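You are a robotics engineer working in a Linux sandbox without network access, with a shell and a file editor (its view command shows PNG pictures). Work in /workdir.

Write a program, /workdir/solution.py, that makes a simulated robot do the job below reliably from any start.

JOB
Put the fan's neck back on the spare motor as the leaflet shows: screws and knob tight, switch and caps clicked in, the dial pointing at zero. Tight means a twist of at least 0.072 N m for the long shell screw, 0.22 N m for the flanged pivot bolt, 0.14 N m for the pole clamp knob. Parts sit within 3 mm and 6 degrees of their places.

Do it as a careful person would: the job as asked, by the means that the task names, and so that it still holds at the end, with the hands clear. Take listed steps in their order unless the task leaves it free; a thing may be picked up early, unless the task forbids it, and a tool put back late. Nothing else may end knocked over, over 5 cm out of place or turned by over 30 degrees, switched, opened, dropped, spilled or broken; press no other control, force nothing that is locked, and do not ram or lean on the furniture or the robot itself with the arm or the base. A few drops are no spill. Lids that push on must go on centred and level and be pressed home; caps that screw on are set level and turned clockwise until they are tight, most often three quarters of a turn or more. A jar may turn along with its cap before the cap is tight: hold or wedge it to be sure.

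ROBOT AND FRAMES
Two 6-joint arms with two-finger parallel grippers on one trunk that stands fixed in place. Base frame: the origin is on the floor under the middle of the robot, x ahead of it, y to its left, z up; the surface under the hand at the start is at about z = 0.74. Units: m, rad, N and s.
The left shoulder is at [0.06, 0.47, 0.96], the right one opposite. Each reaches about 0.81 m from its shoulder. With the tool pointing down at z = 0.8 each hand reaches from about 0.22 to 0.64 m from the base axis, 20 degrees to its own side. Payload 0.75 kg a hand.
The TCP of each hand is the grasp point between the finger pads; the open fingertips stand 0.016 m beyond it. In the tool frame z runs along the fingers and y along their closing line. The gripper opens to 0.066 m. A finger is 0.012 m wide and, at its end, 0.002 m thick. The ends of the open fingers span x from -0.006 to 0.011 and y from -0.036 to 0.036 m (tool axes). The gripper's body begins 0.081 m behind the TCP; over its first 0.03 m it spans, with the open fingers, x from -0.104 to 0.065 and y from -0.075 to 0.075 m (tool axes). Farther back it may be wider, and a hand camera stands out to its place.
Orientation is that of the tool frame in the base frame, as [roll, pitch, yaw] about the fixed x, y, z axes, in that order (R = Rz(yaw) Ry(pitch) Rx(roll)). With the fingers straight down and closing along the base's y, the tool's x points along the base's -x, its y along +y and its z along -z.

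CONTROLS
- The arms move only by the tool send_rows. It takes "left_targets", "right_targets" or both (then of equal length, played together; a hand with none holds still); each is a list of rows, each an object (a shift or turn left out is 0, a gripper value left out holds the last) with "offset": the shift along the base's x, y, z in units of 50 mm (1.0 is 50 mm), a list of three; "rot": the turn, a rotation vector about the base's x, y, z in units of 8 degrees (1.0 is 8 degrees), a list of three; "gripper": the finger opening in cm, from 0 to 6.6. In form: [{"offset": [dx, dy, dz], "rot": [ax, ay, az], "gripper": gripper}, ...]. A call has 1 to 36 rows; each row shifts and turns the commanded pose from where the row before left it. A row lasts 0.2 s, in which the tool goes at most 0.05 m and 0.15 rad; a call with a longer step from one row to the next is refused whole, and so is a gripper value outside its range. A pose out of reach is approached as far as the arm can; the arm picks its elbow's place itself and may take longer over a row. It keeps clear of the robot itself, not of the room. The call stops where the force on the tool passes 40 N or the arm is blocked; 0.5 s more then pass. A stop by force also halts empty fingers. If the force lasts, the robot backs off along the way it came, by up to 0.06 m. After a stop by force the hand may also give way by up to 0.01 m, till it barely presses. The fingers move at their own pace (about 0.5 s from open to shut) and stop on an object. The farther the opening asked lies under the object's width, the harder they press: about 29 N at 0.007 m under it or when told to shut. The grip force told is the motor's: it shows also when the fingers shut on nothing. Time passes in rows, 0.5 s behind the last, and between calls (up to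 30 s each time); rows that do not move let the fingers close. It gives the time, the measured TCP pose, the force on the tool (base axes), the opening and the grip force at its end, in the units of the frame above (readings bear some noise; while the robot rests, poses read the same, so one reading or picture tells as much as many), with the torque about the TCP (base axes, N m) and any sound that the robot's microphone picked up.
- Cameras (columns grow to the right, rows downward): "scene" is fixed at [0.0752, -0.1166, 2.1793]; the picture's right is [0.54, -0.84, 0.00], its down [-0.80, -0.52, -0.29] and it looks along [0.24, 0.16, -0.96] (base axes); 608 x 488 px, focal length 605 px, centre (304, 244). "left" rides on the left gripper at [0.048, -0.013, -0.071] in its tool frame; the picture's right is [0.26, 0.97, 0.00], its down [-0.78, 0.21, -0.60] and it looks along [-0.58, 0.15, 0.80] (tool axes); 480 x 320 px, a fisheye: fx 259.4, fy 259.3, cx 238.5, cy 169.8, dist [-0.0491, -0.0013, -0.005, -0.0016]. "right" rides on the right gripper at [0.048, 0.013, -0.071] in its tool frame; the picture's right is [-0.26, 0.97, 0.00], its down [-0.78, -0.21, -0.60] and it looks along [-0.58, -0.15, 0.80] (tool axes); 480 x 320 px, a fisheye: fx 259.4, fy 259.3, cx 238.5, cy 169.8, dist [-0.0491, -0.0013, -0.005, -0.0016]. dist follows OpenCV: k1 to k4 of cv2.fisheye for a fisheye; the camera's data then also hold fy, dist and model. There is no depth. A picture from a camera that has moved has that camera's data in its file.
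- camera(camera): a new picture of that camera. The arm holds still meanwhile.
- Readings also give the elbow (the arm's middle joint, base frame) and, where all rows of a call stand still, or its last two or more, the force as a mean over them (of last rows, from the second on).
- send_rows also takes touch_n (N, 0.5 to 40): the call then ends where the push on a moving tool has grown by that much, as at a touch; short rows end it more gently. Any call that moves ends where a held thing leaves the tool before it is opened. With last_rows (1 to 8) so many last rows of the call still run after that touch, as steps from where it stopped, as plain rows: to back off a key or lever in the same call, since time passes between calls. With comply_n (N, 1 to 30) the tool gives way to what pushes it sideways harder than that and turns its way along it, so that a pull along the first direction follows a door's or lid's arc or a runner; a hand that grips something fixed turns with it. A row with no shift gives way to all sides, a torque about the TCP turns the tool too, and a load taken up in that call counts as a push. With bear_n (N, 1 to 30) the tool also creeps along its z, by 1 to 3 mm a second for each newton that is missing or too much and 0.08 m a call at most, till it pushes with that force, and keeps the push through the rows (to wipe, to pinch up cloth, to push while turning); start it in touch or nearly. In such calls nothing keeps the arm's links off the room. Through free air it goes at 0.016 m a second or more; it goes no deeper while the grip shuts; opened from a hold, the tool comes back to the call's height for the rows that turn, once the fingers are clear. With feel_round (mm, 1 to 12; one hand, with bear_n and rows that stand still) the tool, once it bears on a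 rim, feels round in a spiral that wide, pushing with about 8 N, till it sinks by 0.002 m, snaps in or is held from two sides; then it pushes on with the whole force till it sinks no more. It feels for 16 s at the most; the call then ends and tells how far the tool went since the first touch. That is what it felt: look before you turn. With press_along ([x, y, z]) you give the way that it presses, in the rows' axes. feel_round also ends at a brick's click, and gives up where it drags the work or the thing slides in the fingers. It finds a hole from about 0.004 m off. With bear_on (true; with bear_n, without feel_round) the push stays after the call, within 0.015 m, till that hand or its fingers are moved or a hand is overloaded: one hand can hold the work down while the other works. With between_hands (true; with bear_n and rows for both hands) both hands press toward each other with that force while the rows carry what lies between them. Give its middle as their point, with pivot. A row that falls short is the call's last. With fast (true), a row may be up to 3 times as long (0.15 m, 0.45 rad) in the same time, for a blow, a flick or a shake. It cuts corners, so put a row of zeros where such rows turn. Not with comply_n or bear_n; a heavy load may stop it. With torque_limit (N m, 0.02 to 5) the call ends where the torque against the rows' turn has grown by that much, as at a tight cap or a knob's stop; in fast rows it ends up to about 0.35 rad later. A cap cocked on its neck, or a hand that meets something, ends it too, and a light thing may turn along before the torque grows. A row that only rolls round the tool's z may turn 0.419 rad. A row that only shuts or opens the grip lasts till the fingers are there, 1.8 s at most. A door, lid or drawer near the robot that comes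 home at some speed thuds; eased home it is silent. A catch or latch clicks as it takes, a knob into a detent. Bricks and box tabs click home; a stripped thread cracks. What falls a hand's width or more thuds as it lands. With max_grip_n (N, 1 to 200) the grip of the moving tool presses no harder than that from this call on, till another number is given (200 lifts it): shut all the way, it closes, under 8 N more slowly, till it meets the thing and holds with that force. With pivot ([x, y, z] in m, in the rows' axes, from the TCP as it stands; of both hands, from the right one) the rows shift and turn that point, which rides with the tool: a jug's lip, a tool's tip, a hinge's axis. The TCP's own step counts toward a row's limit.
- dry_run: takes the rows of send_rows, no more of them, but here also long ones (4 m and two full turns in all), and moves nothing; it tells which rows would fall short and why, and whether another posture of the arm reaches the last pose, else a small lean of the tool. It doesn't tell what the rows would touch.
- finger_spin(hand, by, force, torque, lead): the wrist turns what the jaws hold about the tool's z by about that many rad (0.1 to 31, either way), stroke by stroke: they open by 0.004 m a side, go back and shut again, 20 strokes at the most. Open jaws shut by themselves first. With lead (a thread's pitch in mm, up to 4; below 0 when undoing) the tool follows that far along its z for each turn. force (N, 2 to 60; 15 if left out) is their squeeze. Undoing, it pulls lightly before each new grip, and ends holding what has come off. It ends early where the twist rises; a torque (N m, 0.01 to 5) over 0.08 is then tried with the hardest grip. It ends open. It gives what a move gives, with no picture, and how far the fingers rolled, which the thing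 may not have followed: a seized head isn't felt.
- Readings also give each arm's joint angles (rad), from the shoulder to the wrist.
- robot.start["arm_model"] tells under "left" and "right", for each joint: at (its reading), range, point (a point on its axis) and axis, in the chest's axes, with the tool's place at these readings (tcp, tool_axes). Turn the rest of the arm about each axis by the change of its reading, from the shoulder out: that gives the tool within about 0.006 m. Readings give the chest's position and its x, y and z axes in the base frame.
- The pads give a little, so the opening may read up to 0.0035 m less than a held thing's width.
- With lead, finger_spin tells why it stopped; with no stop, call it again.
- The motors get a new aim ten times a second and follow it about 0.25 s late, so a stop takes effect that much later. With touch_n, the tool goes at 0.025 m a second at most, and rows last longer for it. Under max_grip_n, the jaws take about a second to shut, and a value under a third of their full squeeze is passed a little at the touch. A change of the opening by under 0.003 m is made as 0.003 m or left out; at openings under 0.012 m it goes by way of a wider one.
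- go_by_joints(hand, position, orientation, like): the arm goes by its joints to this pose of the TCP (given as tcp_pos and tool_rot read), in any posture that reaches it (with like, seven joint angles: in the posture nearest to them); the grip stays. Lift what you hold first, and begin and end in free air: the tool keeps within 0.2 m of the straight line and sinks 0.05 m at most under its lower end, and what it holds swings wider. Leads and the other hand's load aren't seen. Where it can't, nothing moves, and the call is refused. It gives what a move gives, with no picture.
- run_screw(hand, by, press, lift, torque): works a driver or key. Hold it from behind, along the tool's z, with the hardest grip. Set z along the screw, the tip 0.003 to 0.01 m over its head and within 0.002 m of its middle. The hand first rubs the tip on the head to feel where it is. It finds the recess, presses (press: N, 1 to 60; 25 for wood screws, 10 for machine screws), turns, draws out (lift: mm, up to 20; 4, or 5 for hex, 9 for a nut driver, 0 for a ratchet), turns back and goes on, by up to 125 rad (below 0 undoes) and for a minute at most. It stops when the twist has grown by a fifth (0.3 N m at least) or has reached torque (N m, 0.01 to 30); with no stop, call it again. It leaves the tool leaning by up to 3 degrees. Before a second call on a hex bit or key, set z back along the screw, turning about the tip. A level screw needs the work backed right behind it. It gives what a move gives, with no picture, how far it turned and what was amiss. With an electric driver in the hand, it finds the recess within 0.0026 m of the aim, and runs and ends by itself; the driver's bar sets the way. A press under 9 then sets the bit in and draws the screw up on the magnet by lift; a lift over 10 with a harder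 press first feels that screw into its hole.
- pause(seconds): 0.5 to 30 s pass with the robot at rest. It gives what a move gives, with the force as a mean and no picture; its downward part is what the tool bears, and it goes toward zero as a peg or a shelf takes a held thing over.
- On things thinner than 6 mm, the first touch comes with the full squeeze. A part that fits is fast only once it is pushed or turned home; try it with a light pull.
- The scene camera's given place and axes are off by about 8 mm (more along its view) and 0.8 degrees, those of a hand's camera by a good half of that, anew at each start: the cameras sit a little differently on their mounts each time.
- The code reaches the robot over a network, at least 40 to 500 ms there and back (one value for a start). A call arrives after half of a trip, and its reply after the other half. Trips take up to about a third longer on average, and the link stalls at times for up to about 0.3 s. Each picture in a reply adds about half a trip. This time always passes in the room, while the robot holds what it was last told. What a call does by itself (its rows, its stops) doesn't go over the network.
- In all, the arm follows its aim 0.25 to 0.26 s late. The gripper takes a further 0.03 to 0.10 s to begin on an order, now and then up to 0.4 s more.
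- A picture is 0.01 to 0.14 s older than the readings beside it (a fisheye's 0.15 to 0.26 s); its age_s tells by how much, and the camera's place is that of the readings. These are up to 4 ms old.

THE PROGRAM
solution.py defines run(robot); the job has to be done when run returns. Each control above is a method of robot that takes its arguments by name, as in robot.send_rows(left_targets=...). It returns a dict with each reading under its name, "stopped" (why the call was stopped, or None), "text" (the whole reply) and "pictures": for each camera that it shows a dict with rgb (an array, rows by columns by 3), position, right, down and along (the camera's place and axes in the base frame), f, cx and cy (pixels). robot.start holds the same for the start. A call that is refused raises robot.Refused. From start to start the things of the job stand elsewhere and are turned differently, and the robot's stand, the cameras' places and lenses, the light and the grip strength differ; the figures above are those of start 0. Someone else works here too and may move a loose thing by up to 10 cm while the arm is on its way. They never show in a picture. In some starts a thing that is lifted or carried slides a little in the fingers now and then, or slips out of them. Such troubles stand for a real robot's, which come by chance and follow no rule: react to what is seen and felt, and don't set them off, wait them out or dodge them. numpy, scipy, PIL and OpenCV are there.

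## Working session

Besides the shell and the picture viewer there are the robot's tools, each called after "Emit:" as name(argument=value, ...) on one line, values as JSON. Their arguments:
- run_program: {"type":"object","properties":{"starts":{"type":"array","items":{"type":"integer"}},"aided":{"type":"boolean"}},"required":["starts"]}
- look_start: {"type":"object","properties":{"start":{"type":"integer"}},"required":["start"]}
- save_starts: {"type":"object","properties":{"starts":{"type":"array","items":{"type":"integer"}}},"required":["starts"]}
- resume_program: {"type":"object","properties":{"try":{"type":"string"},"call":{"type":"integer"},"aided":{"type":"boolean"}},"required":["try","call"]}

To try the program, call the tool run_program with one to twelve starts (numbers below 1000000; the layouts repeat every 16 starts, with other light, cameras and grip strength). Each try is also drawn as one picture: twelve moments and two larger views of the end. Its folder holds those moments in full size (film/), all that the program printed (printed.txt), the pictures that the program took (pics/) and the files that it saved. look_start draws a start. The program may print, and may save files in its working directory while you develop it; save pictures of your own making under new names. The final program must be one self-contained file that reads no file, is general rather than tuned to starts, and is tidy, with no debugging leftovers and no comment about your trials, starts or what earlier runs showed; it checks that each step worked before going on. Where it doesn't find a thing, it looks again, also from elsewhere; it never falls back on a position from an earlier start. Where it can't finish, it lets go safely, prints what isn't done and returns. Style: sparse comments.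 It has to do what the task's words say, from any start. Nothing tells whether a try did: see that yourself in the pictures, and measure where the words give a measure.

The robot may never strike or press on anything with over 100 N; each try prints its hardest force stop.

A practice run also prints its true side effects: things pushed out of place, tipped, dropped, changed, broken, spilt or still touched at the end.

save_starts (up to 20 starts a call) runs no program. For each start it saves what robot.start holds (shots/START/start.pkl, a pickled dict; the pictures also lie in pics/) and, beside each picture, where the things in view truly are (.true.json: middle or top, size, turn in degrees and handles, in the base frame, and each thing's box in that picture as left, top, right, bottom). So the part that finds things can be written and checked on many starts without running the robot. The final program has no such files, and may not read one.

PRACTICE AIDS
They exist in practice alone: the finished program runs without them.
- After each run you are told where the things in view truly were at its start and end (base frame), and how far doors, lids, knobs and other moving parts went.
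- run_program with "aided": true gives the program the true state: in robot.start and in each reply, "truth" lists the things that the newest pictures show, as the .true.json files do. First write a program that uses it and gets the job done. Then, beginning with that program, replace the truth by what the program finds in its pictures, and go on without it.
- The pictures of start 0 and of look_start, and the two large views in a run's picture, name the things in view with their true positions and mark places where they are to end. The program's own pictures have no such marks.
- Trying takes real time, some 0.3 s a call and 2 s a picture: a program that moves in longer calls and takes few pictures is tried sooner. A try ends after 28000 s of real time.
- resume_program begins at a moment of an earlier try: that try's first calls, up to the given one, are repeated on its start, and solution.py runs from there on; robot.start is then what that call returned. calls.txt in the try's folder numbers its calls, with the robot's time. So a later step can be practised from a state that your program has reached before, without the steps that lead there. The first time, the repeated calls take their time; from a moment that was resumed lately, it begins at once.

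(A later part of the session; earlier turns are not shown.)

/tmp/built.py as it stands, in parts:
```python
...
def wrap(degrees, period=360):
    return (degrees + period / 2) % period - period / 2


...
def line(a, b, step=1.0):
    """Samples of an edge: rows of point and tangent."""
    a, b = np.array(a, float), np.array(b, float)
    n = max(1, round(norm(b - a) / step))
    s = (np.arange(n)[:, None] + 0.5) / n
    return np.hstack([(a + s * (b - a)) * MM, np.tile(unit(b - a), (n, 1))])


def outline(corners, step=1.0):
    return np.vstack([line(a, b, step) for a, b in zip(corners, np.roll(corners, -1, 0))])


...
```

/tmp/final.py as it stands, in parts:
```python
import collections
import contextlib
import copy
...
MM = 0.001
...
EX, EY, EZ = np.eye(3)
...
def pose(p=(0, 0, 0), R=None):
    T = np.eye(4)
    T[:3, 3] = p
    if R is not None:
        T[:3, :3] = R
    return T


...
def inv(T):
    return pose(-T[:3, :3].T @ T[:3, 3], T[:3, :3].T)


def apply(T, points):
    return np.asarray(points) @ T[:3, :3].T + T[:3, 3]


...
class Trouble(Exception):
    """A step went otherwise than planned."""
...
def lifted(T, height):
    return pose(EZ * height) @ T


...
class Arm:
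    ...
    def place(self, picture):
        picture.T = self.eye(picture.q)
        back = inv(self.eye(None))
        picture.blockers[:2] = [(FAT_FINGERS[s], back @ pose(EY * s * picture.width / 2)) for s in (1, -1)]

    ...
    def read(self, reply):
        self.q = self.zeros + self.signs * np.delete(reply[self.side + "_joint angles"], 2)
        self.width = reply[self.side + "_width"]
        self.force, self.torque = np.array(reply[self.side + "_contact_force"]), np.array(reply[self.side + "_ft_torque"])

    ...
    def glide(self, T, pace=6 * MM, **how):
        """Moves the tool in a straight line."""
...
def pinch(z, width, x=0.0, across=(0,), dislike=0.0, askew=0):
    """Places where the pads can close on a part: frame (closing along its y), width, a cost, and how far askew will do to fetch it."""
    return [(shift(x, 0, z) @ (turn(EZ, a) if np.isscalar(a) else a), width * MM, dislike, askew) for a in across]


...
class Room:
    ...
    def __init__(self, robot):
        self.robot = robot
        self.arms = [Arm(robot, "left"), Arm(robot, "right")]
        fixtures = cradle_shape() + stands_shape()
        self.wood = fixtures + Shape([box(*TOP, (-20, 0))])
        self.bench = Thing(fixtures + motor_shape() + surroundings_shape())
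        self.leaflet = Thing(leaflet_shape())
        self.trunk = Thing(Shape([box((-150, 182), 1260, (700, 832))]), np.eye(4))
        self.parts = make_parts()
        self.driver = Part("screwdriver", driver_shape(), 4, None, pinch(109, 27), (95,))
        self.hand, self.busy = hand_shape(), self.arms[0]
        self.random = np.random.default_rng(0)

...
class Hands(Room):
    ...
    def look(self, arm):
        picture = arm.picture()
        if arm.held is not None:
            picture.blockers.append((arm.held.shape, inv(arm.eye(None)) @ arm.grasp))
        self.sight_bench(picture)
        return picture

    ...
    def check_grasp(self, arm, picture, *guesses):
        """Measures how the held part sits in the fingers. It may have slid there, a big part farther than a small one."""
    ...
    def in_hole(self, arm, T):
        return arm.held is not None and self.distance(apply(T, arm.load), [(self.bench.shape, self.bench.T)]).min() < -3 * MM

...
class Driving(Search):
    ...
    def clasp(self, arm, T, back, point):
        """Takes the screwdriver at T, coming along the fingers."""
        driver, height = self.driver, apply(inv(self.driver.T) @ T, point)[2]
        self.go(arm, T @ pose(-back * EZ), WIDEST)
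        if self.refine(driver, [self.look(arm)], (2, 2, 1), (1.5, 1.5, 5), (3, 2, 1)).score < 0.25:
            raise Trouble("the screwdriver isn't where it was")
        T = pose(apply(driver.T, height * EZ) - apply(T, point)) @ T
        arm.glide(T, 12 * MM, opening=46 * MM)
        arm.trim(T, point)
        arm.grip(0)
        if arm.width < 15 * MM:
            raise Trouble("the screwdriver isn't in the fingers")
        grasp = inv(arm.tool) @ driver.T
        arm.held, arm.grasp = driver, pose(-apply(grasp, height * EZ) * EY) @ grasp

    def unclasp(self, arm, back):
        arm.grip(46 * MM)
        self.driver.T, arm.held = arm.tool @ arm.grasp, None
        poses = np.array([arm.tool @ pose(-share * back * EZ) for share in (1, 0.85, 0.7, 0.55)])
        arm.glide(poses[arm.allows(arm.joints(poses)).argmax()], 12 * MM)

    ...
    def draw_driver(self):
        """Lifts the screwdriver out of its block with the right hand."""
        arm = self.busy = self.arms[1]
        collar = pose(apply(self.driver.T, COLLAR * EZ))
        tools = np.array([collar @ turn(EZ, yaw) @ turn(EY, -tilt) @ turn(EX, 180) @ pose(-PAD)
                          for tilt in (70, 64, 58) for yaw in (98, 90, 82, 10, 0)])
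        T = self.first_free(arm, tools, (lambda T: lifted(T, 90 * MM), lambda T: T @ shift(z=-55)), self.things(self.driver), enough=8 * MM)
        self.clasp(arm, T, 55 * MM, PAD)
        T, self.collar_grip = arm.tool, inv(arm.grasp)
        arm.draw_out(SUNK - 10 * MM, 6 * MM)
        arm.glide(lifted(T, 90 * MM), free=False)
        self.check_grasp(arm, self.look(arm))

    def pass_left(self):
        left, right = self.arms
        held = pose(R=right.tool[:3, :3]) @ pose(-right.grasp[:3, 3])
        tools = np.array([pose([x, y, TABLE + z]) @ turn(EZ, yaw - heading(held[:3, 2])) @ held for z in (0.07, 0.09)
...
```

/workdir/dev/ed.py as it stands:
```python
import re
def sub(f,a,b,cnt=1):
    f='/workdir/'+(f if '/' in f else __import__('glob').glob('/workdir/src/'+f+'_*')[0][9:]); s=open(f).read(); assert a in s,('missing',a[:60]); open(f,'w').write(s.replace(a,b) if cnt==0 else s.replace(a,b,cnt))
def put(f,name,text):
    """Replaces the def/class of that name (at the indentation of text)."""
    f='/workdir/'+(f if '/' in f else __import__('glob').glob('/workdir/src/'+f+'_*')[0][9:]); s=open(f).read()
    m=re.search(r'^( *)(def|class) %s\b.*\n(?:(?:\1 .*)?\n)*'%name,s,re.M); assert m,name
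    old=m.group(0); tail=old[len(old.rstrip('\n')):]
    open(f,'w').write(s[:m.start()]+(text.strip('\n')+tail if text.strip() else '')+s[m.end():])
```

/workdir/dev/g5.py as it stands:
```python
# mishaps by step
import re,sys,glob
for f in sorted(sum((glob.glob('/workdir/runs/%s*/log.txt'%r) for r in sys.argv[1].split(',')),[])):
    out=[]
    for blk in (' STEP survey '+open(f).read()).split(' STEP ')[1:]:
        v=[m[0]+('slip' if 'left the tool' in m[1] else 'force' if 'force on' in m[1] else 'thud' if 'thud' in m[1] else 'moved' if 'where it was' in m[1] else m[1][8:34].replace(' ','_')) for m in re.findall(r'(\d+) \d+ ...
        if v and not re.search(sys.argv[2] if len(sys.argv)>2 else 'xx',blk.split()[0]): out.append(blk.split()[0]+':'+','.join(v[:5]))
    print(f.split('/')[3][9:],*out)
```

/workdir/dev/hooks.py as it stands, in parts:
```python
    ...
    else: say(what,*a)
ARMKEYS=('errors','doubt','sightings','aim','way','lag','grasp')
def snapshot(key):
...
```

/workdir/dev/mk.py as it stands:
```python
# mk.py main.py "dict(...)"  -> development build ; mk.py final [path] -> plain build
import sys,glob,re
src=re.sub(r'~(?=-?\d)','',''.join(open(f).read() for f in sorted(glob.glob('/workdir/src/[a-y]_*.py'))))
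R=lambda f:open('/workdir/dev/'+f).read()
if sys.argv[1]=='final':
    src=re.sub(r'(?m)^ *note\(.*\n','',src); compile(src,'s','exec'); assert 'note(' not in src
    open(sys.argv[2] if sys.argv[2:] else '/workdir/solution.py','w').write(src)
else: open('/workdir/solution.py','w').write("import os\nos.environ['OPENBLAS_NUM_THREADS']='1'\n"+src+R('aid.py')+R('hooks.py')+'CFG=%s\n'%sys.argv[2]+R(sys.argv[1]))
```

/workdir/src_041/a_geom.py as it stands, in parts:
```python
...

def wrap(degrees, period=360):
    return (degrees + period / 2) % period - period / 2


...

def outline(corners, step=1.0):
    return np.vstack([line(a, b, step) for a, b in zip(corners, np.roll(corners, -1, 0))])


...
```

```bash
cd /workdir/dev; export OMP_NUM_THREADS=1 OPENBLAS_NUM_THREADS=1; cat > /tmp/e.py <<'EOF'
from ed import *
sub('f','pinch(109, 27), (95,))','pinch(109, 27), (87,))')
sub('i','''        arm.held, arm.grasp = driver, pose(-apply(grasp, height * EZ) * EY) @ grasp''','''        arm.held, arm.grasp, arm.span = driver, pose(-apply(grasp, height * EZ) * EY) @ grasp, arm.width''')
sub('i','''        arm.glide(lifted(T, 90 * MM), free=False)
        self.check_grasp(arm, self.look(arm))
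''','''        arm.glide(lifted(T, 90 * MM), free=False)
        self.check_grasp(arm, self.look(arm), inv(arm.tool) @ self.driver.T)
        if self.in_hole(arm, arm.tool):
            self.unclasp(arm, 55 * MM)
            raise Trouble("the screwdriver has slid back into its block")
''')
sub('a','import collections\n','''"""Puts the fan's neck back on the spare motor.

The hand cameras find things by laying the edges of their shapes on the pictures, and the cradle serves to calibrate the arms.
Each part is taken, set down and taken afresh where no grip reaches its seat, measured in the fingers, and felt into its place.
Fasteners are run in with the fingers; the screws and the bolt are then tightened with the screwdriver.
"""
import collections
''')
sub('dev/hooks.py',"'lag','grasp')","'lag','grasp','span')")
EOF
PYTHONPATH=.:$PYTHONPATH python /tmp/e.py; python mk.py final /tmp/final.py; cat > unused.py <<'EOF'
import ast,sys,collections,re
s=open(sys.argv[1]).read(); t=ast.parse(s)
for f in ast.walk(t):
    if isinstance(f,ast.FunctionDef):
        st={n.id for n in ast.walk(f) if isinstance(n,ast.Name) and isinstance(n.ctx,ast.Store)}|{a.arg for a in f.args.args}
        ld={n.id for n in ast.walk(f) if isinstance(n,ast.Name) and isinstance(n.ctx,ast.Load)}
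        u=st-ld-{'_','self'}
        if u: print('local',f.name,u)
names=[n.name for n in ast.walk(t) if isinstance(n,(ast.FunctionDef,ast.ClassDef))]+[x.id for n in t.body if isinstance(n,ast.Assign) for y in n.targets for x in ast.walk(y) if isinstance(x,ast.Name)]
for n in set(names):
    if len(re.findall(r'\b%s\b'%n,s))<2: print('unused',n)
sa={n.attr for n in ast.walk(t) if isinstance(n,ast.Attribute) and isinstance(n.ctx,ast.Store)}
la={n.attr for n in ast.walk(t) if isinstance(n,ast.Attribute) and isinstance(n.ctx,ast.Load)}
print('attrs',sa-la)
# parameters with defaults never passed
calls=collections.defaultdict(list)
for n in ast.walk(t):
    if isinstance(n,ast.Call): calls[getattr(n.func,'attr',getattr(n.func,'id',None))].append(n)
for f in ast.walk(t):
    if isinstance(f,ast.FunctionDef) and f.name!='__init__':
        a=[x.arg for x in f.args.args if x.arg!='self']
        for i in range(len(a)-len(f.args.defaults),len(a)):
            if not any(len(c.args)>i or any(k.arg in(a[i],None) for k in c.keywords) or any(isinstance(x,ast.Starred) for x in c.args) for c in calls[f.name]): print('never passed',f.name,a[i])
print(len(s.splitlines()),'lines; longest',max(map(len,s.splitlines())))
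EOF
python unused.py /tmp/final.py; cat smoke.py | head -30; (K=sleeve timeout 500 python t3.py 10 12)
```

```text
local edges {'eye'}
unused __add__
attrs set()
never passed wrap period
never passed outline step
never passed visible apart
never passed settle tries
never passed trim within
never passed showing count
never passed viewpoints count
never passed move_aside obstacles
2560 lines; longest 151
import lib,traceback
from lib import *
job,P=world('034_start78','screw2'); d=[r for n,name,k,r in calls('034_start69') if name=='camera'][-1]['pictures']['left']; N=[0]
class R(Stub):
    def camera(s,camera): return {'pictures':{camera:d}}
    def send_rows(s,**k):
        for side in('left','right'):
            for r in k.get(side+'_targets',[]):
                if 'gripper' in r: job.arms[side=='right'].width=max(r['gripper']/100,W[0])
    def go_by_joints(s,**k): pass
W=[.008]
def mv(a,aim,reply,mend=True): a.aim=aim; a.q=aim-(a.aim_for(aim,a.way)-aim); a.force=np.zeros(3); N[0]+=1
Arm.moved=mv; job.robot=R(job.robot.start)
for a in job.arms: a.robot=job.robot; a.q=job.parked(a); a.aim=a.q; a.held=None
class F: score=.5; count=100
job.refine=lambda *a,**k:F; job.check_grasp=lambda *a:None; job.sight_bench=lambda p:None
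job.seated=lambda *a:True
for w,f in ((.008,lambda:job.mount('screw2')),(.008,lambda:job.twirl('screw2')),(.027,lambda:job.drive('screw2')),(.027,job.stow_driver),(.02,lambda:job.mount('washer')),(.02,lambda:job.drive('bolt')),(.02,job.clear_hands),(.03,lambda:job.twirl('knob'))):
    W[0]=w; n=N[0]
    try: print(f(),N[0]-n)
    except Trouble as e: print('Trouble',e,N[0]-n)
10 swit:R8[s8+2]/8R45/45(2) slee:R30[s10+3]*/27L0/0(3) 31.6s
12 swit:L13[s5+1]/13L53/38(3) slee:L46[s16+6]*/19L0/0(6) 29.0s
```

```bash
cd /workdir/dev; export OMP_NUM_THREADS=1 OPENBLAS_NUM_THREADS=1; cat > /tmp/e.py <<'EOF'
from ed import *
sub('a','''def wrap(degrees, period=360):
    return (degrees + period / 2) % period - period / 2''','''def wrap(degrees):
    return (degrees + 180) % 360 - 180''')
sub('a','''def outline(corners, step=1.0):
    return np.vstack([line(a, b, step) for a''','''def outline(corners):
    return np.vstack([line(a, b) for a''')
EOF
PYTHONPATH=.:$PYTHONPATH python /tmp/e.py; timeout 550 python smoke.py 2>&1 | tail -20; python mk.py m_job.py "dict(limit=9000, calls=800)"; cp -r ../src ../src_042; df -h /workdir | tail -1; free -m | head -2
```

```text
True 141
True 70
Trouble the right shell screw doesn't get tight 276
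True 25
False 21
Trouble the pivot bolt doesn't get tight 509
None 27
Trouble the clamp knob doesn't get tight 365
/dev/vda        252G  8.6G   73G  11% /
               total        used        free      shared  buff/cache   available
Mem:            3984         404        3293          13         546        3580
```

Emit:
run_program(starts=[186,204,220,183,184,185,187,190,191,192,194,195], aided=true)

```text
start 186: the program ran to its end; ended at 2025 s after 1571 calls; force stops 0; side effects: none; picture: runs/042_start186/film.png
truly, at the start (base frame, m): toothed tilt ring middle [0.445, -0.339, 0.744], turned 69.0 degrees; lower neck shell middle [0.355, 0.249, 0.757], turned 26.0 degrees; black capacitor middle [0.615, -0.196, 0.755], turned 129.0 degrees; orange terminal block middle [0.478, -0.075, 0.752], turned 114.0 degrees; black pole sleeve middle [0.635, -0.059, 0.756], turned 90.0 degrees; upper neck shell middle [0.431, 0.461, 0.758], turned 110.0 degrees; red fibre washer middle [0.267, -0.186, 0.742], turned -80.0 degrees; rotary speed switch middle [0.467, -0.017, 0.754], turned -23.0 degrees; flanged pivot bolt middle [0.324, -0.081, 0.747], turned 3.0 degrees; grey pivot cap middle [0.323, -0.328, 0.747], turned 98.0 degrees; pointer dial middle [0.467, -0.172, 0.751], turned -6.0 degrees; rubber cord bush middle [0.417, -0.097, 0.749], turned -174.0 degrees; pole clamp knob middle [0.596, -0.257, 0.753], turned 165.0 degrees; yellow cross screwdriver middle [0.519, -0.275, 0.848], turned 83.0 degrees
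truly, at the end (base frame, m): toothed tilt ring middle [0.51, 0.08, 0.802], turned -21.0 degrees; lower neck shell middle [0.429, 0.079, 0.803], turned -90.0 degrees; upper neck shell middle [0.409, 0.08, 0.834], turned -90.0 degrees; long shell screw middle [0.438, 0.114, 0.827], turned -8.0 degrees; grey pivot cap middle [0.51, 0.08, 0.823], turned -158.0 degrees; pointer dial middle [0.438, 0.079, 0.858], turned -89.0 degrees; rubber cord bush middle [0.467, 0.08, 0.856], turned -124.0 degrees; pole clamp knob middle [0.358, 0.079, 0.85], turned 135.0 degrees; new propeller middle [0.368, -0.666, 0.757], turned -40.0 degrees; yellow cross screwdriver middle [0.521, -0.275, 0.848], turned 97.0 degrees; leaflet middle [0.674, 0.445, 0.873], turned -82.0 degrees

start 204: the program ran to its end; ended at 2000 s after 1456 calls; force stops 1, the hardest at 40 N; side effects: none; picture: runs/042_start204/film.png
truly, at the start (base frame, m): toothed tilt ring middle [0.296, -0.024, 0.744], turned 44.0 degrees; lower neck shell middle [0.416, 0.333, 0.757], turned -118.0 degrees; black capacitor middle [0.49, -0.031, 0.755], turned -98.0 degrees; orange terminal block middle [0.303, 0.2, 0.752], turned 54.0 degrees; black pole sleeve middle [0.628, 0.032, 0.756], turned -171.0 degrees; upper neck shell middle [0.361, 0.579, 0.758], turned -83.0 degrees; red fibre washer middle [0.38, -0.013, 0.742], turned -93.0 degrees; rotary speed switch middle [0.498, 0.118, 0.754], turned 153.0 degrees; long shell screw middle [0.555, 0.008, 0.766], turned -90.0 degrees; long shell screw middle [0.555, -0.02, 0.766], turned -90.0 degrees; flanged pivot bolt middle [0.321, 0.035, 0.749], turned -100.0 degrees; grey pivot cap middle [0.442, -0.158, 0.747], turned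 -41.0 degrees; pointer dial middle [0.404, -0.072, 0.751], turned -119.0 degrees; rubber cord bush middle [0.403, -0.266, 0.749], turned -106.0 degrees; pole clamp knob middle [0.638, -0.11, 0.753], turned -64.0 degrees; yellow cross screwdriver middle [0.519, -0.175, 0.848], turned 83.0 degrees
truly, at the end (base frame, m): toothed tilt ring middle [0.51, 0.18, 0.802], turned 104.0 degrees; lower neck shell middle [0.429, 0.18, 0.803], turned -90.0 degrees; upper neck shell middle [0.409, 0.179, 0.834], turned -90.0 degrees; rotary speed switch middle [0.438, 0.18, 0.827], turned -91.0 degrees; long shell screw middle [0.438, 0.215, 0.827], turned -114.0 degrees; long shell screw middle [0.438, 0.145, 0.827], turned -145.0 degrees; grey pivot cap middle [0.51, 0.18, 0.823], turned 49.0 degrees; pointer dial middle [0.438, 0.18, 0.858], turned -88.0 degrees; rubber cord bush middle [0.467, 0.179, 0.856], turned -45.0 degrees; pole clamp knob middle [0.358, 0.179, 0.85], turned 4.0 degrees; new propeller middle [0.368, -0.566, 0.757], turned -40.0 degrees; yellow cross screwdriver middle [0.522, -0.173, 0.848], turned 122.0 degrees; leaflet middle [0.656, 0.563, 0.873], turned -88.0 degrees; cracked propeller middle [0.458, -0.879, 0.874], turned -70.0 degrees

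start 220: the program ran to its end; ended at 477 s after 200 calls; force stops 0; side effects: none; picture: runs/042_start220/film.png
truly, at the start (base frame, m): toothed tilt ring middle [0.296, -0.024, 0.744], turned 44.0 degrees; lower neck shell middle [0.416, 0.333, 0.757], turned -118.0 degrees; black capacitor middle [0.49, -0.031, 0.755], turned -98.0 degrees; orange terminal block middle [0.303, 0.2, 0.752], turned 54.0 degrees; black pole sleeve middle [0.628, 0.032, 0.756], turned -171.0 degrees; upper neck shell middle [0.361, 0.579, 0.758], turned -83.0 degrees; red fibre washer middle [0.38, -0.013, 0.742], turned -93.0 degrees; rotary speed switch middle [0.498, 0.118, 0.754], turned 153.0 degrees; long shell screw middle [0.555, 0.008, 0.766], turned -90.0 degrees; flanged pivot bolt middle [0.321, 0.035, 0.749], turned -100.0 degrees; grey pivot cap middle [0.442, -0.158, 0.747], turned -41.0 degrees; pointer dial middle [0.404, -0.072, 0.751], turned -119.0 degrees; rubber cord bush middle [0.403, -0.266, 0.749], turned -106.0 degrees; pole clamp knob middle [0.638, -0.11, 0.753], turned -64.0 degrees; yellow cross screwdriver middle [0.519, -0.175, 0.848], turned 83.0 degrees
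truly, at the end (base frame, m): toothed tilt ring middle [0.509, 0.18, 0.802], turned 104.0 degrees; lower neck shell middle [0.416, 0.333, 0.757], turned -118.0 degrees; black capacitor middle [0.49, -0.031, 0.755], turned -98.0 degrees; orange terminal block middle [0.303, 0.2, 0.752], turned 54.0 degrees; black pole sleeve middle [0.625, 0.077, 0.756], turned -148.0 degrees; upper neck shell middle [0.361, 0.579, 0.758], turned -83.0 degrees; red fibre washer middle [0.38, -0.013, 0.742], turned -93.0 degrees; rotary speed switch middle [0.498, 0.118, 0.754], turned 153.0 degrees; long shell screw middle [0.555, 0.008, 0.766], turned -90.0 degrees; long shell screw middle [0.555, -0.02, 0.766], turned -90.0 degrees; flanged pivot bolt middle [0.321, 0.035, 0.749], turned -100.0 degrees; grey pivot cap middle [0.442, -0.158, 0.747], turned -41.0 degrees; pointer dial middle [0.404, -0.072, 0.751], turned -119.0 degrees; rubber cord bush middle [0.403, -0.266, 0.749], turned -106.0 degrees; pole clamp knob middle [0.638, -0.11, 0.753], turned -64.0 degrees; new propeller middle [0.368, -0.566, 0.757], turned -40.0 degrees
FAILED lower the pole sleeve isn't in the fingers

start 183: the program ran to its end; ended at 2161 s after 1588 calls; force stops 1, the hardest at 40 N; side effects: none; picture: runs/042_start183/film.png
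truly, at the start (base frame, m): toothed tilt ring middle [0.298, 0.03, 0.744], turned -64.0 degrees; lower neck shell middle [0.412, 0.389, 0.757], turned 90.0 degrees; black capacitor middle [0.454, -0.03, 0.755], turned -50.0 degrees; orange terminal block middle [0.441, 0.087, 0.752], turned 76.0 degrees; black pole sleeve middle [0.396, 0.021, 0.756], turned 86.0 degrees; upper neck shell middle [0.439, 0.626, 0.758], turned -145.0 degrees; red fibre washer middle [0.271, -0.096, 0.742], turned -62.0 degrees; rotary speed switch middle [0.518, 0.112, 0.754], turned 90.0 degrees; long shell screw middle [0.555, 0.058, 0.766], turned -90.0 degrees; flanged pivot bolt middle [0.408, 0.101, 0.755], turned -7.0 degrees; grey pivot cap middle [0.361, -0.043, 0.747], turned -80.0 degrees; pointer dial middle [0.458, -0.167, 0.751], turned 1.0 degrees; rubber cord bush middle [0.289, 0.131, 0.749], turned -165.0 degrees; pole clamp knob middle [0.644, -0.033, 0.753], turned 115.0 degrees; yellow cross screwdriver middle [0.519, -0.125, 0.848], turned 83.0 degrees
truly, at the end (base frame, m): toothed tilt ring middle [0.51, 0.23, 0.802], turned -2.0 degrees; lower neck shell middle [0.43, 0.23, 0.803], turned -90.0 degrees; upper neck shell middle [0.41, 0.23, 0.834], turned -90.0 degrees; long shell screw middle [0.439, 0.265, 0.827], turned -101.0 degrees; grey pivot cap middle [0.51, 0.23, 0.823], turned -34.0 degrees; pointer dial middle [0.439, 0.23, 0.858], turned -90.0 degrees; rubber cord bush middle [0.468, 0.23, 0.856], turned -156.0 degrees; pole clamp knob middle [0.359, 0.23, 0.85], turned -45.0 degrees; new propeller middle [0.368, -0.516, 0.757], turned -40.0 degrees; black guard pin middle [0.391, -0.71, 0.876], turned -90.0 degrees; cracked propeller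 middle [0.458, -0.829, 0.874], turned -70.0 degrees; small rear guard middle [0.465, -0.82, 0.855], turned -90.0 degrees; small guard nut middle [0.455, -0.82, 0.842], turned -90.0 degrees; yellow cross screwdriver middle [0.519, -0.123, 0.848], turned 65.0 degrees

start 184: the program ran to its end; ended at 2141 s after 1448 calls; force stops 0; side effects: none; picture: runs/042_start184/film.png
truly, at the start (base frame, m): toothed tilt ring middle [0.298, -0.193, 0.744], turned -39.0 degrees; lower neck shell middle [0.359, 0.344, 0.757], turned 55.0 degrees; black capacitor middle [0.509, 0.315, 0.755], turned -6.0 degrees; orange terminal block middle [0.44, -0.035, 0.752], turned 152.0 degrees; black pole sleeve middle [0.622, 0.04, 0.756], turned 44.0 degrees; upper neck shell middle [0.349, 0.564, 0.758], turned 127.0 degrees; red fibre washer middle [0.266, -0.04, 0.742], turned -85.0 degrees; rotary speed switch middle [0.474, 0.119, 0.754], turned 52.0 degrees; long shell screw middle [0.555, 0.058, 0.766], turned -90.0 degrees; long shell screw middle [0.555, 0.03, 0.766], turned -90.0 degrees; flanged pivot bolt middle [0.317, -0.027, 0.747], turned 148.0 degrees; grey pivot cap middle [0.38, 0.023, 0.747], turned -152.0 degrees; pointer dial middle [0.531, -0.202, 0.751], turned -5.0 degrees; rubber cord bush middle [0.308, 0.013, 0.749], turned -105.0 degrees; pole clamp knob middle [0.497, -0.057, 0.753], turned 174.0 degrees; yellow cross screwdriver middle [0.519, -0.125, 0.848], turned 83.0 degrees
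truly, at the end (base frame, m): toothed tilt ring middle [0.51, 0.23, 0.802], turned -41.0 degrees; lower neck shell middle [0.429, 0.23, 0.803], turned -90.0 degrees; black pole sleeve middle [0.363, 0.23, 0.816], turned 90.0 degrees; upper neck shell middle [0.409, 0.231, 0.834], turned -90.0 degrees; long shell screw middle [0.438, 0.265, 0.827], turned -107.0 degrees; grey pivot cap middle [0.51, 0.23, 0.823], turned -92.0 degrees; pointer dial middle [0.438, 0.23, 0.858], turned -90.0 degrees; rubber cord bush middle [0.467, 0.23, 0.856], turned -80.0 degrees; pole clamp knob middle [0.358, 0.231, 0.85], turned -135.0 degrees; new propeller middle [0.368, -0.516, 0.757], turned -40.0 degrees; cracked propeller middle [0.458, -0.829, 0.874], turned -70.0 degrees; small rear guard middle [0.465, -0.82, 0.855], turned -90.0 degrees; small guard nut middle [0.455, -0.82, 0.842], turned -90.0 degrees; yellow cross screwdriver middle [0.519, -0.126, 0.848], turned 76.0 degrees; leaflet middle [0.674, 0.61, 0.873], turned -96.0 degrees

start 185: the program ran to its end; ended at 1883 s after 1355 calls; force stops 0; side effects: none; picture: runs/042_start185/film.png
truly, at the start (base frame, m): toothed tilt ring middle [0.367, -0.167, 0.744], turned 95.0 degrees; lower neck shell middle [0.396, 0.461, 0.757], turned -82.0 degrees; black capacitor middle [0.578, 0.051, 0.755], turned -94.0 degrees; orange terminal block middle [0.487, -0.168, 0.752], turned -123.0 degrees; black pole sleeve middle [0.356, 0.361, 0.756], turned 87.0 degrees; upper neck shell middle [0.419, 0.655, 0.758], turned -67.0 degrees; red fibre washer middle [0.328, -0.03, 0.742], turned -77.0 degrees; rotary speed switch middle [0.438, 0.2, 0.754], turned 4.0 degrees; long shell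 screw middle [0.505, 0.108, 0.766], turned -90.0 degrees; long shell screw middle [0.505, 0.08, 0.766], turned -90.0 degrees; flanged pivot bolt middle [0.264, -0.096, 0.747], turned 158.0 degrees; grey pivot cap middle [0.296, 0.083, 0.747], turned 63.0 degrees; pointer dial middle [0.425, 0.108, 0.751], turned -66.0 degrees; rubber cord bush middle [0.477, 0.011, 0.749], turned -108.0 degrees; pole clamp knob middle [0.578, -0.035, 0.753], turned 175.0 degrees; yellow cross screwdriver middle [0.469, -0.075, 0.848], turned 83.0 degrees
truly, at the end (base frame, m): toothed tilt ring middle [0.46, 0.28, 0.802], turned 171.0 degrees; lower neck shell middle [0.379, 0.279, 0.803], turned -89.0 degrees; black pole sleeve middle [0.314, 0.278, 0.816], turned -89.0 degrees; upper neck shell middle [0.359, 0.279, 0.834], turned -89.0 degrees; long shell screw middle [0.388, 0.314, 0.827], turned -93.0 degrees; grey pivot cap middle [0.46, 0.28, 0.823], turned 123.0 degrees; pointer dial middle [0.388, 0.279, 0.858], turned -89.0 degrees; rubber cord bush middle [0.417, 0.28, 0.856], turned -93.0 degrees; pole clamp knob middle [0.308, 0.278, 0.85], turned 78.0 degrees; new propeller middle [0.318, -0.466, 0.757], turned -40.0 degrees; cracked propeller middle [0.408, -0.779, 0.874], turned -70.0 degrees; small rear guard middle [0.415, -0.77, 0.855], turned -90.0 degrees; small guard nut middle [0.405, -0.77, 0.842], turned -90.0 degrees; black guard pin middle [0.532, -0.77, 0.876], turned -90.0 degrees; leaflet middle [0.68, 0.601, 0.873], turned -100.0 degrees

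start 187: the program ran to its end; ended at 2528 s after 1598 calls; force stops 0; side effects: none; picture: runs/042_start187/film.png
truly, at the start (base frame, m): toothed tilt ring middle [0.48, -0.148, 0.744], turned 77.0 degrees; lower neck shell middle [0.579, 0.463, 0.757], turned 180.0 degrees; black capacitor middle [0.44, 0.468, 0.755], turned -3.0 degrees; orange terminal block middle [0.471, 0.213, 0.752], turned -41.0 degrees; black pole sleeve middle [0.334, -0.083, 0.756], turned 46.0 degrees; upper neck shell middle [0.424, 0.646, 0.758], turned 12.0 degrees; red fibre washer middle [0.352, -0.013, 0.742], turned -76.0 degrees; rotary speed switch middle [0.478, 0.143, 0.754], turned 128.0 degrees; long shell screw middle [0.555, 0.108, 0.766], turned -90.0 degrees; long shell screw middle [0.555, 0.08, 0.766], turned -90.0 degrees; flanged pivot bolt middle [0.305, 0.044, 0.747], turned 63.0 degrees; grey pivot cap middle [0.276, 0.044, 0.747], turned -110.0 degrees; pointer dial middle [0.473, 0.058, 0.751], turned 1.0 degrees; rubber cord bush middle [0.347, 0.178, 0.755], turned -87.0 degrees; pole clamp knob middle [0.467, -0.021, 0.753], turned -137.0 degrees; yellow cross screwdriver middle [0.519, -0.075, 0.848], turned 83.0 degrees
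truly, at the end (base frame, m): toothed tilt ring middle [0.51, 0.28, 0.802], turned 150.0 degrees; lower neck shell middle [0.429, 0.28, 0.803], turned -91.0 degrees; black pole sleeve middle [0.364, 0.281, 0.816], turned -91.0 degrees; upper neck shell middle [0.409, 0.28, 0.834], turned -90.0 degrees; long shell screw middle [0.438, 0.315, 0.827], turned -104.0 degrees; grey pivot cap middle [0.51, 0.28, 0.823], turned -50.0 degrees; pointer dial middle [0.438, 0.28, 0.858], turned -90.0 degrees; rubber cord bush middle [0.467, 0.28, 0.856], turned -77.0 degrees; pole clamp knob middle [0.358, 0.281, 0.85], turned 80.0 degrees; black guard pin middle [0.391, -0.66, 0.876], turned -90.0 degrees; new propeller middle [0.368, -0.466, 0.757], turned -40.0 degrees; cracked propeller middle [0.458, -0.779, 0.874], turned -70.0 degrees; small rear guard middle [0.465, -0.77, 0.855], turned -90.0 degrees; small guard nut middle [0.455, -0.77, 0.842], turned -90.0 degrees

start 190: the program ran to its end; ended at 3066 s after 2555 calls; force stops 1, the hardest at 40 N; side effects: none; picture: runs/042_start190/film.png
truly, at the start (base frame, m): toothed tilt ring middle [0.347, -0.323, 0.744], turned 141.0 degrees; lower neck shell middle [0.423, 0.301, 0.757], turned 161.0 degrees; black capacitor middle [0.568, 0.009, 0.755], turned 92.0 degrees; orange terminal block middle [0.289, 0.163, 0.752], turned 127.0 degrees; black pole sleeve middle [0.448, -0.385, 0.756], turned 113.0 degrees; upper neck shell middle [0.472, 0.559, 0.758], turned -120.0 degrees; red fibre washer middle [0.443, -0.14, 0.742], turned -83.0 degrees; rotary speed switch middle [0.473, 0.048, 0.754], turned -173.0 degrees; flanged pivot bolt middle [0.405, -0.259, 0.747],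 turned -166.0 degrees; grey pivot cap middle [0.268, -0.076, 0.747], turned -19.0 degrees; pointer dial middle [0.424, -0.085, 0.751], turned -84.0 degrees; rubber cord bush middle [0.519, 0.004, 0.749], turned 130.0 degrees; pole clamp knob middle [0.65, -0.16, 0.753], turned 57.0 degrees; yellow cross screwdriver middle [0.519, -0.225, 0.848], turned 83.0 degrees
truly, at the end (base frame, m): toothed tilt ring middle [0.51, 0.13, 0.802], turned -114.0 degrees; lower neck shell middle [0.429, 0.131, 0.803], turned -91.0 degrees; upper neck shell middle [0.408, 0.132, 0.834], turned -91.0 degrees; long shell screw middle [0.438, 0.166, 0.827], turned 159.0 degrees; long shell screw middle [0.438, 0.096, 0.827], turned -178.0 degrees; grey pivot cap middle [0.51, 0.13, 0.823], turned 42.0 degrees; pointer dial middle [0.438, 0.131, 0.858], turned -97.0 degrees; rubber cord bush middle [0.467, 0.131, 0.856], turned 130.0 degrees; pole clamp knob middle [0.358, 0.133, 0.85], turned 73.0 degrees; new propeller middle [0.368, -0.616, 0.757], turned -40.0 degrees; yellow cross screwdriver middle [0.519, -0.226, 0.848], turned 88.0 degrees; black guard pin middle [0.391, -0.81, 0.876], turned -90.0 degrees; leaflet middle [0.716, 0.443, 0.873], turned -90.0 degrees
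FAILED dial the dial doesn't go into its place

start 191: the program ran to its end; ended at 2232 s after 1316 calls; force stops 0; side effects: none; picture: runs/042_start191/film.png
truly, at the start (base frame, m): toothed tilt ring middle [0.386, -0.28, 0.744], turned -112.0 degrees; lower neck shell middle [0.445, 0.368, 0.757], turned -53.0 degrees; black capacitor middle [0.381, 0.058, 0.755], turned 163.0 degrees; orange terminal block middle [0.383, -0.026, 0.752], turned 95.0 degrees; black pole sleeve middle [0.26, 0.284, 0.756], turned -175.0 degrees; upper neck shell middle [0.329, 0.558, 0.758], turned 104.0 degrees; red fibre washer middle [0.307, -0.085, 0.742], turned -62.0 degrees; rotary speed switch middle [0.451, 0.046, 0.754], turned -146.0 degrees; long shell screw middle [0.505, 0.008, 0.766], turned -90.0 degrees; long shell screw middle [0.505, -0.02, 0.766], turned -90.0 degrees; flanged pivot bolt middle [0.542, -0.093, 0.747], turned 16.0 degrees; grey pivot cap middle [0.367, -0.108, 0.747], turned 79.0 degrees; pointer dial middle [0.428, -0.107, 0.751], turned -122.0 degrees; rubber cord bush middle [0.29, 0.117, 0.749], turned -1.0 degrees; pole clamp knob middle [0.531, -0.16, 0.753], turned 46.0 degrees; yellow cross screwdriver middle [0.469, -0.175, 0.848], turned 83.0 degrees
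truly, at the end (base frame, m): toothed tilt ring middle [0.46, 0.18, 0.802], turned -8.0 degrees; lower neck shell middle [0.379, 0.182, 0.803], turned -91.0 degrees; upper neck shell middle [0.359, 0.181, 0.834], turned -91.0 degrees; rotary speed switch middle [0.388, 0.181, 0.827], turned -91.0 degrees; long shell screw middle [0.388, 0.216, 0.827], turned -103.0 degrees; grey pivot cap middle [0.46, 0.18, 0.823], turned 139.0 degrees; pointer dial middle [0.388, 0.181, 0.858], turned -92.0 degrees; rubber cord bush middle [0.417, 0.18, 0.856], turned 17.0 degrees; pole clamp knob middle [0.308, 0.182, 0.85], turned 3.0 degrees; new propeller middle [0.318, -0.566, 0.757], turned -40.0 degrees; black guard pin middle [0.342, -0.76, 0.876], turned -90.0 degrees; yellow cross screwdriver middle [0.469, -0.176, 0.848], turned 86.0 degrees; cracked propeller middle [0.409, -0.879, 0.874], turned -70.0 degrees; small rear guard middle [0.415, -0.87, 0.855], turned -90.0 degrees; small guard nut middle [0.405, -0.87, 0.842], turned -90.0 degrees

start 192: the program ran to its end; ended at 1838 s after 1473 calls; force stops 0; side effects: none; picture: runs/042_start192/film.png
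truly, at the start (base frame, m): toothed tilt ring middle [0.457, -0.153, 0.744], turned -11.0 degrees; lower neck shell middle [0.422, 0.265, 0.757], turned -178.0 degrees; black capacitor middle [0.443, -0.033, 0.755], turned 148.0 degrees; orange terminal block middle [0.651, -0.177, 0.752], turned 129.0 degrees; black pole sleeve middle [0.282, 0.139, 0.756], turned 0.0 degrees; upper neck shell middle [0.369, 0.482, 0.758], turned 23.0 degrees; red fibre washer middle [0.305, -0.096, 0.742], turned -71.0 degrees; rotary speed switch middle [0.507, 0.049, 0.754], turned -71.0 degrees; long shell screw middle [0.555, -0.042, 0.766], turned -90.0 degrees; long shell screw middle [0.555, -0.07, 0.766], turned -90.0 degrees; flanged pivot bolt middle [0.441, 0.069, 0.747], turned 49.0 degrees; grey pivot cap middle [0.361, -0.179, 0.747], turned -90.0 degrees; pointer dial middle [0.364, -0.094, 0.751], turned -29.0 degrees; rubber cord bush middle [0.26, -0.222, 0.749], turned -77.0 degrees; pole clamp knob middle [0.555, -0.134, 0.769], turned -90.0 degrees; yellow cross screwdriver middle [0.519, -0.225, 0.848], turned 83.0 degrees
truly, at the end (base frame, m): toothed tilt ring middle [0.51, 0.13, 0.802], turned 93.0 degrees; lower neck shell middle [0.429, 0.131, 0.803], turned -91.0 degrees; upper neck shell middle [0.409, 0.131, 0.834], turned -91.0 degrees; rotary speed switch middle [0.438, 0.131, 0.827], turned -91.0 degrees; long shell screw middle [0.439, 0.166, 0.827], turned -143.0 degrees; grey pivot cap middle [0.51, 0.13, 0.823], turned -15.0 degrees; pointer dial middle [0.438, 0.131, 0.858], turned -91.0 degrees; rubber cord bush middle [0.467, 0.13, 0.856], turned -34.0 degrees; pole clamp knob middle [0.358, 0.132, 0.85], turned 4.0 degrees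; new propeller middle [0.368, -0.616, 0.757], turned -40.0 degrees; yellow cross screwdriver middle [0.522, -0.226, 0.848], turned 112.0 degrees; leaflet middle [0.703, 0.499, 0.873], turned -81.0 degrees

start 194: the program ran to its end; ended at 1966 s after 1410 calls; force stops 1, the hardest at 40 N; side effects: none; picture: runs/042_start194/film.png
truly, at the start (base frame, m): toothed tilt ring middle [0.543, 0.132, 0.744], turned -62.0 degrees; lower neck shell middle [0.484, 0.416, 0.757], turned -75.0 degrees; black capacitor middle [0.344, -0.026, 0.755], turned -145.0 degrees; orange terminal block middle [0.395, -0.008, 0.752], turned 124.0 degrees; black pole sleeve middle [0.338, 0.413, 0.756], turned 9.0 degrees; upper neck shell middle [0.416, 0.599, 0.758], turned 66.0 degrees; red fibre washer middle [0.347, 0.028, 0.742], turned -106.0 degrees; rotary speed switch middle [0.462, 0.123, 0.754], turned -151.0 degrees; long shell screw middle [0.555, 0.058, 0.766], turned -90.0 degrees; flanged pivot bolt middle [0.506, 0.143, 0.747], turned 95.0 degrees; grey pivot cap middle [0.447, -0.219, 0.747], turned -53.0 degrees; pointer dial middle [0.474, -0.054, 0.751], turned -176.0 degrees; rubber cord bush middle [0.27, 0.153, 0.749], turned -150.0 degrees; pole clamp knob middle [0.604, -0.101, 0.753], turned -80.0 degrees; yellow cross screwdriver middle [0.519, -0.125, 0.848], turned 83.0 degrees
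truly, at the end (base frame, m): toothed tilt ring middle [0.51, 0.23, 0.802], turned -41.0 degrees; lower neck shell middle [0.429, 0.231, 0.803], turned -90.0 degrees; upper neck shell middle [0.409, 0.231, 0.834], turned -90.0 degrees; long shell screw middle [0.438, 0.266, 0.827], turned -91.0 degrees; grey pivot cap middle [0.51, 0.23, 0.823], turned 38.0 degrees; pointer dial middle [0.438, 0.231, 0.858], turned -90.0 degrees; rubber cord bush middle [0.467, 0.231, 0.856], turned -121.0 degrees; pole clamp knob middle [0.358, 0.231, 0.85], turned -149.0 degrees; new propeller middle [0.368, -0.516, 0.757], turned -40.0 degrees; cracked propeller middle [0.458, -0.829, 0.874], turned -70.0 degrees; small rear guard middle [0.465, -0.82, 0.855], turned -90.0 degrees; yellow cross screwdriver middle [0.52, -0.126, 0.848], turned 94.0 degrees

start 195: the program ran to its end; ended at 2205 s after 1785 calls; force stops 0; side effects: neck driver is still touched; picture: runs/042_start195/film.png
truly, at the start (base frame, m): toothed tilt ring middle [0.46, -0.199, 0.744], turned -86.0 degrees; lower neck shell middle [0.344, 0.428, 0.757], turned 116.0 degrees; black capacitor middle [0.279, 0.221, 0.755], turned -24.0 degrees; orange terminal block middle [0.409, 0.213, 0.752], turned -40.0 degrees; black pole sleeve middle [0.391, 0.043, 0.756], turned -176.0 degrees; upper neck shell middle [0.313, 0.626, 0.758], turned 71.0 degrees; red fibre washer middle [0.23, 0.034, 0.742], turned -117.0 degrees; rotary speed switch middle [0.426, 0.125, 0.754], turned 141.0 degrees; long shell screw middle [0.505, 0.108, 0.766], turned -90.0 degrees; long shell screw middle [0.505, 0.08, 0.766], turned -90.0 degrees; flanged pivot bolt middle [0.525, -0.015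, 0.747], turned -140.0 degrees; grey pivot cap middle [0.384, -0.057, 0.747], turned -66.0 degrees; pointer dial middle [0.46, 0.033, 0.751], turned -77.0 degrees; rubber cord bush middle [0.297, 0.071, 0.749], turned 103.0 degrees; pole clamp knob middle [0.587, 0.036, 0.753], turned -15.0 degrees; yellow cross screwdriver middle [0.469, -0.075, 0.848], turned 83.0 degrees
truly, at the end (base frame, m): toothed tilt ring middle [0.46, 0.28, 0.802], turned 0.0 degrees; lower neck shell middle [0.38, 0.278, 0.803], turned -89.0 degrees; black pole sleeve middle [0.316, 0.277, 0.815], turned -89.0 degrees; upper neck shell middle [0.359, 0.277, 0.834], turned -89.0 degrees; red fibre washer middle [0.46, 0.279, 0.818], turned 31.0 degrees; rotary speed switch middle [0.388, 0.279, 0.827], turned -89.0 degrees; long shell screw middle [0.388, 0.314, 0.827], turned -94.0 degrees; long shell screw middle [0.389, 0.244, 0.827], turned -105.0 degrees; flanged pivot bolt middle [0.3, 0.547, 0.747], turned -115.0 degrees; grey pivot cap middle [0.384, -0.057, 0.747], turned -66.0 degrees; pointer dial middle [0.46, 0.033, 0.751], turned -77.0 degrees; rubber cord bush middle [0.297, 0.071, 0.749], turned 103.0 degrees; pole clamp knob middle [0.587, 0.036, 0.753], turned -15.0 degrees; yellow cross screwdriver middle [0.455, 0.275, 0.933], turned -105.0 degrees; new propeller middle [0.318, -0.466, 0.757], turned -40.0 degrees; cracked propeller middle [0.408, -0.779, 0.874], turned -70.0 degrees
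et('mark',s.n)>CFG.get('calls',260): raise SystemExit('limit')
                                                                                             ^^^^^^^^^^^^^^^^^^^^^^^^^
SystemExit: limit
```

```bash
cd /workdir; cd dev; python g5.py 042 | cut -c1-200; W=170 ./L 042_start220 "STEP lower" | head -70
```

```text
183 lower:138slip,167slip switch:224moved knob:1232moved,1252moved,1271moved,1346force
184 ring:103moved
185 upper:379slip
186 washer:939slip turn_bolt:1120slip
187 turn_bolt:1133slip knob:1365the_clamp_knob_doesn't_lie
190 switch:221the_switch_isn't_in_the_fi,252slip bolt:1287the_pivot_bolt_isn't_in_th,1318slip turn_bolt:1482slip dial:2200force,2550ial_the_dial_doesn't_go_in
191
192 turn_bolt:1033slip
194 drive_bolt:970force
195 bolt:832the_pivot_bolt_doesn't_lie,928slip drive_bolt:1702the_pivot_bolt_doesn't_get
204 lower:136force sleeve:377moved
220 lower:119slip,137there_is_no_way_to_take_th,152there_is_no_way_to_take_th,167there_is_no_way_to_take_th,195the_pole_sleeve_isn't_in_t
109 242s STEP lower real 367 cpu 34
109 242s route pole sleeve 8.65 left via tilt 50 slope -20 w 52 open 66
112 252s refine pole sleeve n 124 score 0.77 moved 1.3,0.6,0.1 -0.2,-0.0,0.2 est-true 1.3,0.3,0.5 tilt 90/0 yaw 96/-171.0
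116 259s gripped -0.4,-2.7,2.2 rot 0.1,-0.2,-0.2 F 2.3,-3.6,3.3 w 53.3 z 31.2
118 261s grasp pole sleeve n 153 score 0.76 moved 0.9,4.0,4.5 6.6,5.4,11.0 est-true -0.3,0.7,-0.5 tilt 77/18 yaw 104/-157.0
119 268s TEXT stopped in row 3 (left hand): the held thing left the tool; the commanded pose is now the measured one
120 269s TROUBLE the left arm was stopped
137 312s rack 0.28 156
137 312s rack 0.28 115
137 312s route pole sleeve inf
137 312s TROUBLE there is no way to take the pole sleeve
152 351s rack 0.34 153
152 351s rack 0.36 156
152 351s route pole sleeve inf
152 351s TROUBLE there is no way to take the pole sleeve
167 394s rack 0.38 176
167 394s rack 0.47 176
167 394s route pole sleeve inf
167 394s TROUBLE there is no way to take the pole sleeve
182 436s rack 0.39 115
182 436s rack 0.28 57
182 436s route pole sleeve 21.49 left via tilt 28 slope -26 w 7 open 43
186 450s refine pole sleeve n 123 score 0.74 moved 1.0,-0.3,0.1 0.0,0.0,-0.1 est-true 1.2,0.4,0.3 tilt 90/70 yaw 45/-135.0
193 460s gripped 0.4,-2.3,-0.7 rot -0.1,-0.3,-0.3 F -0.6,1.4,3.6 w 0.0 z 28.4
195 464s grasp pole sleeve n 119 score 0.15 moved 10.5,11.8,1.5 -11.2,-5.7,39.9 est-true -57.2,-7.6,66.8 tilt 97/68 yaw 59/-148.0
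195 464s TROUBLE the pole sleeve isn't in the fingers
195 464s FAILED lower the pole sleeve isn't in the fingers
200 476s STEP end real 551 cpu 55
```

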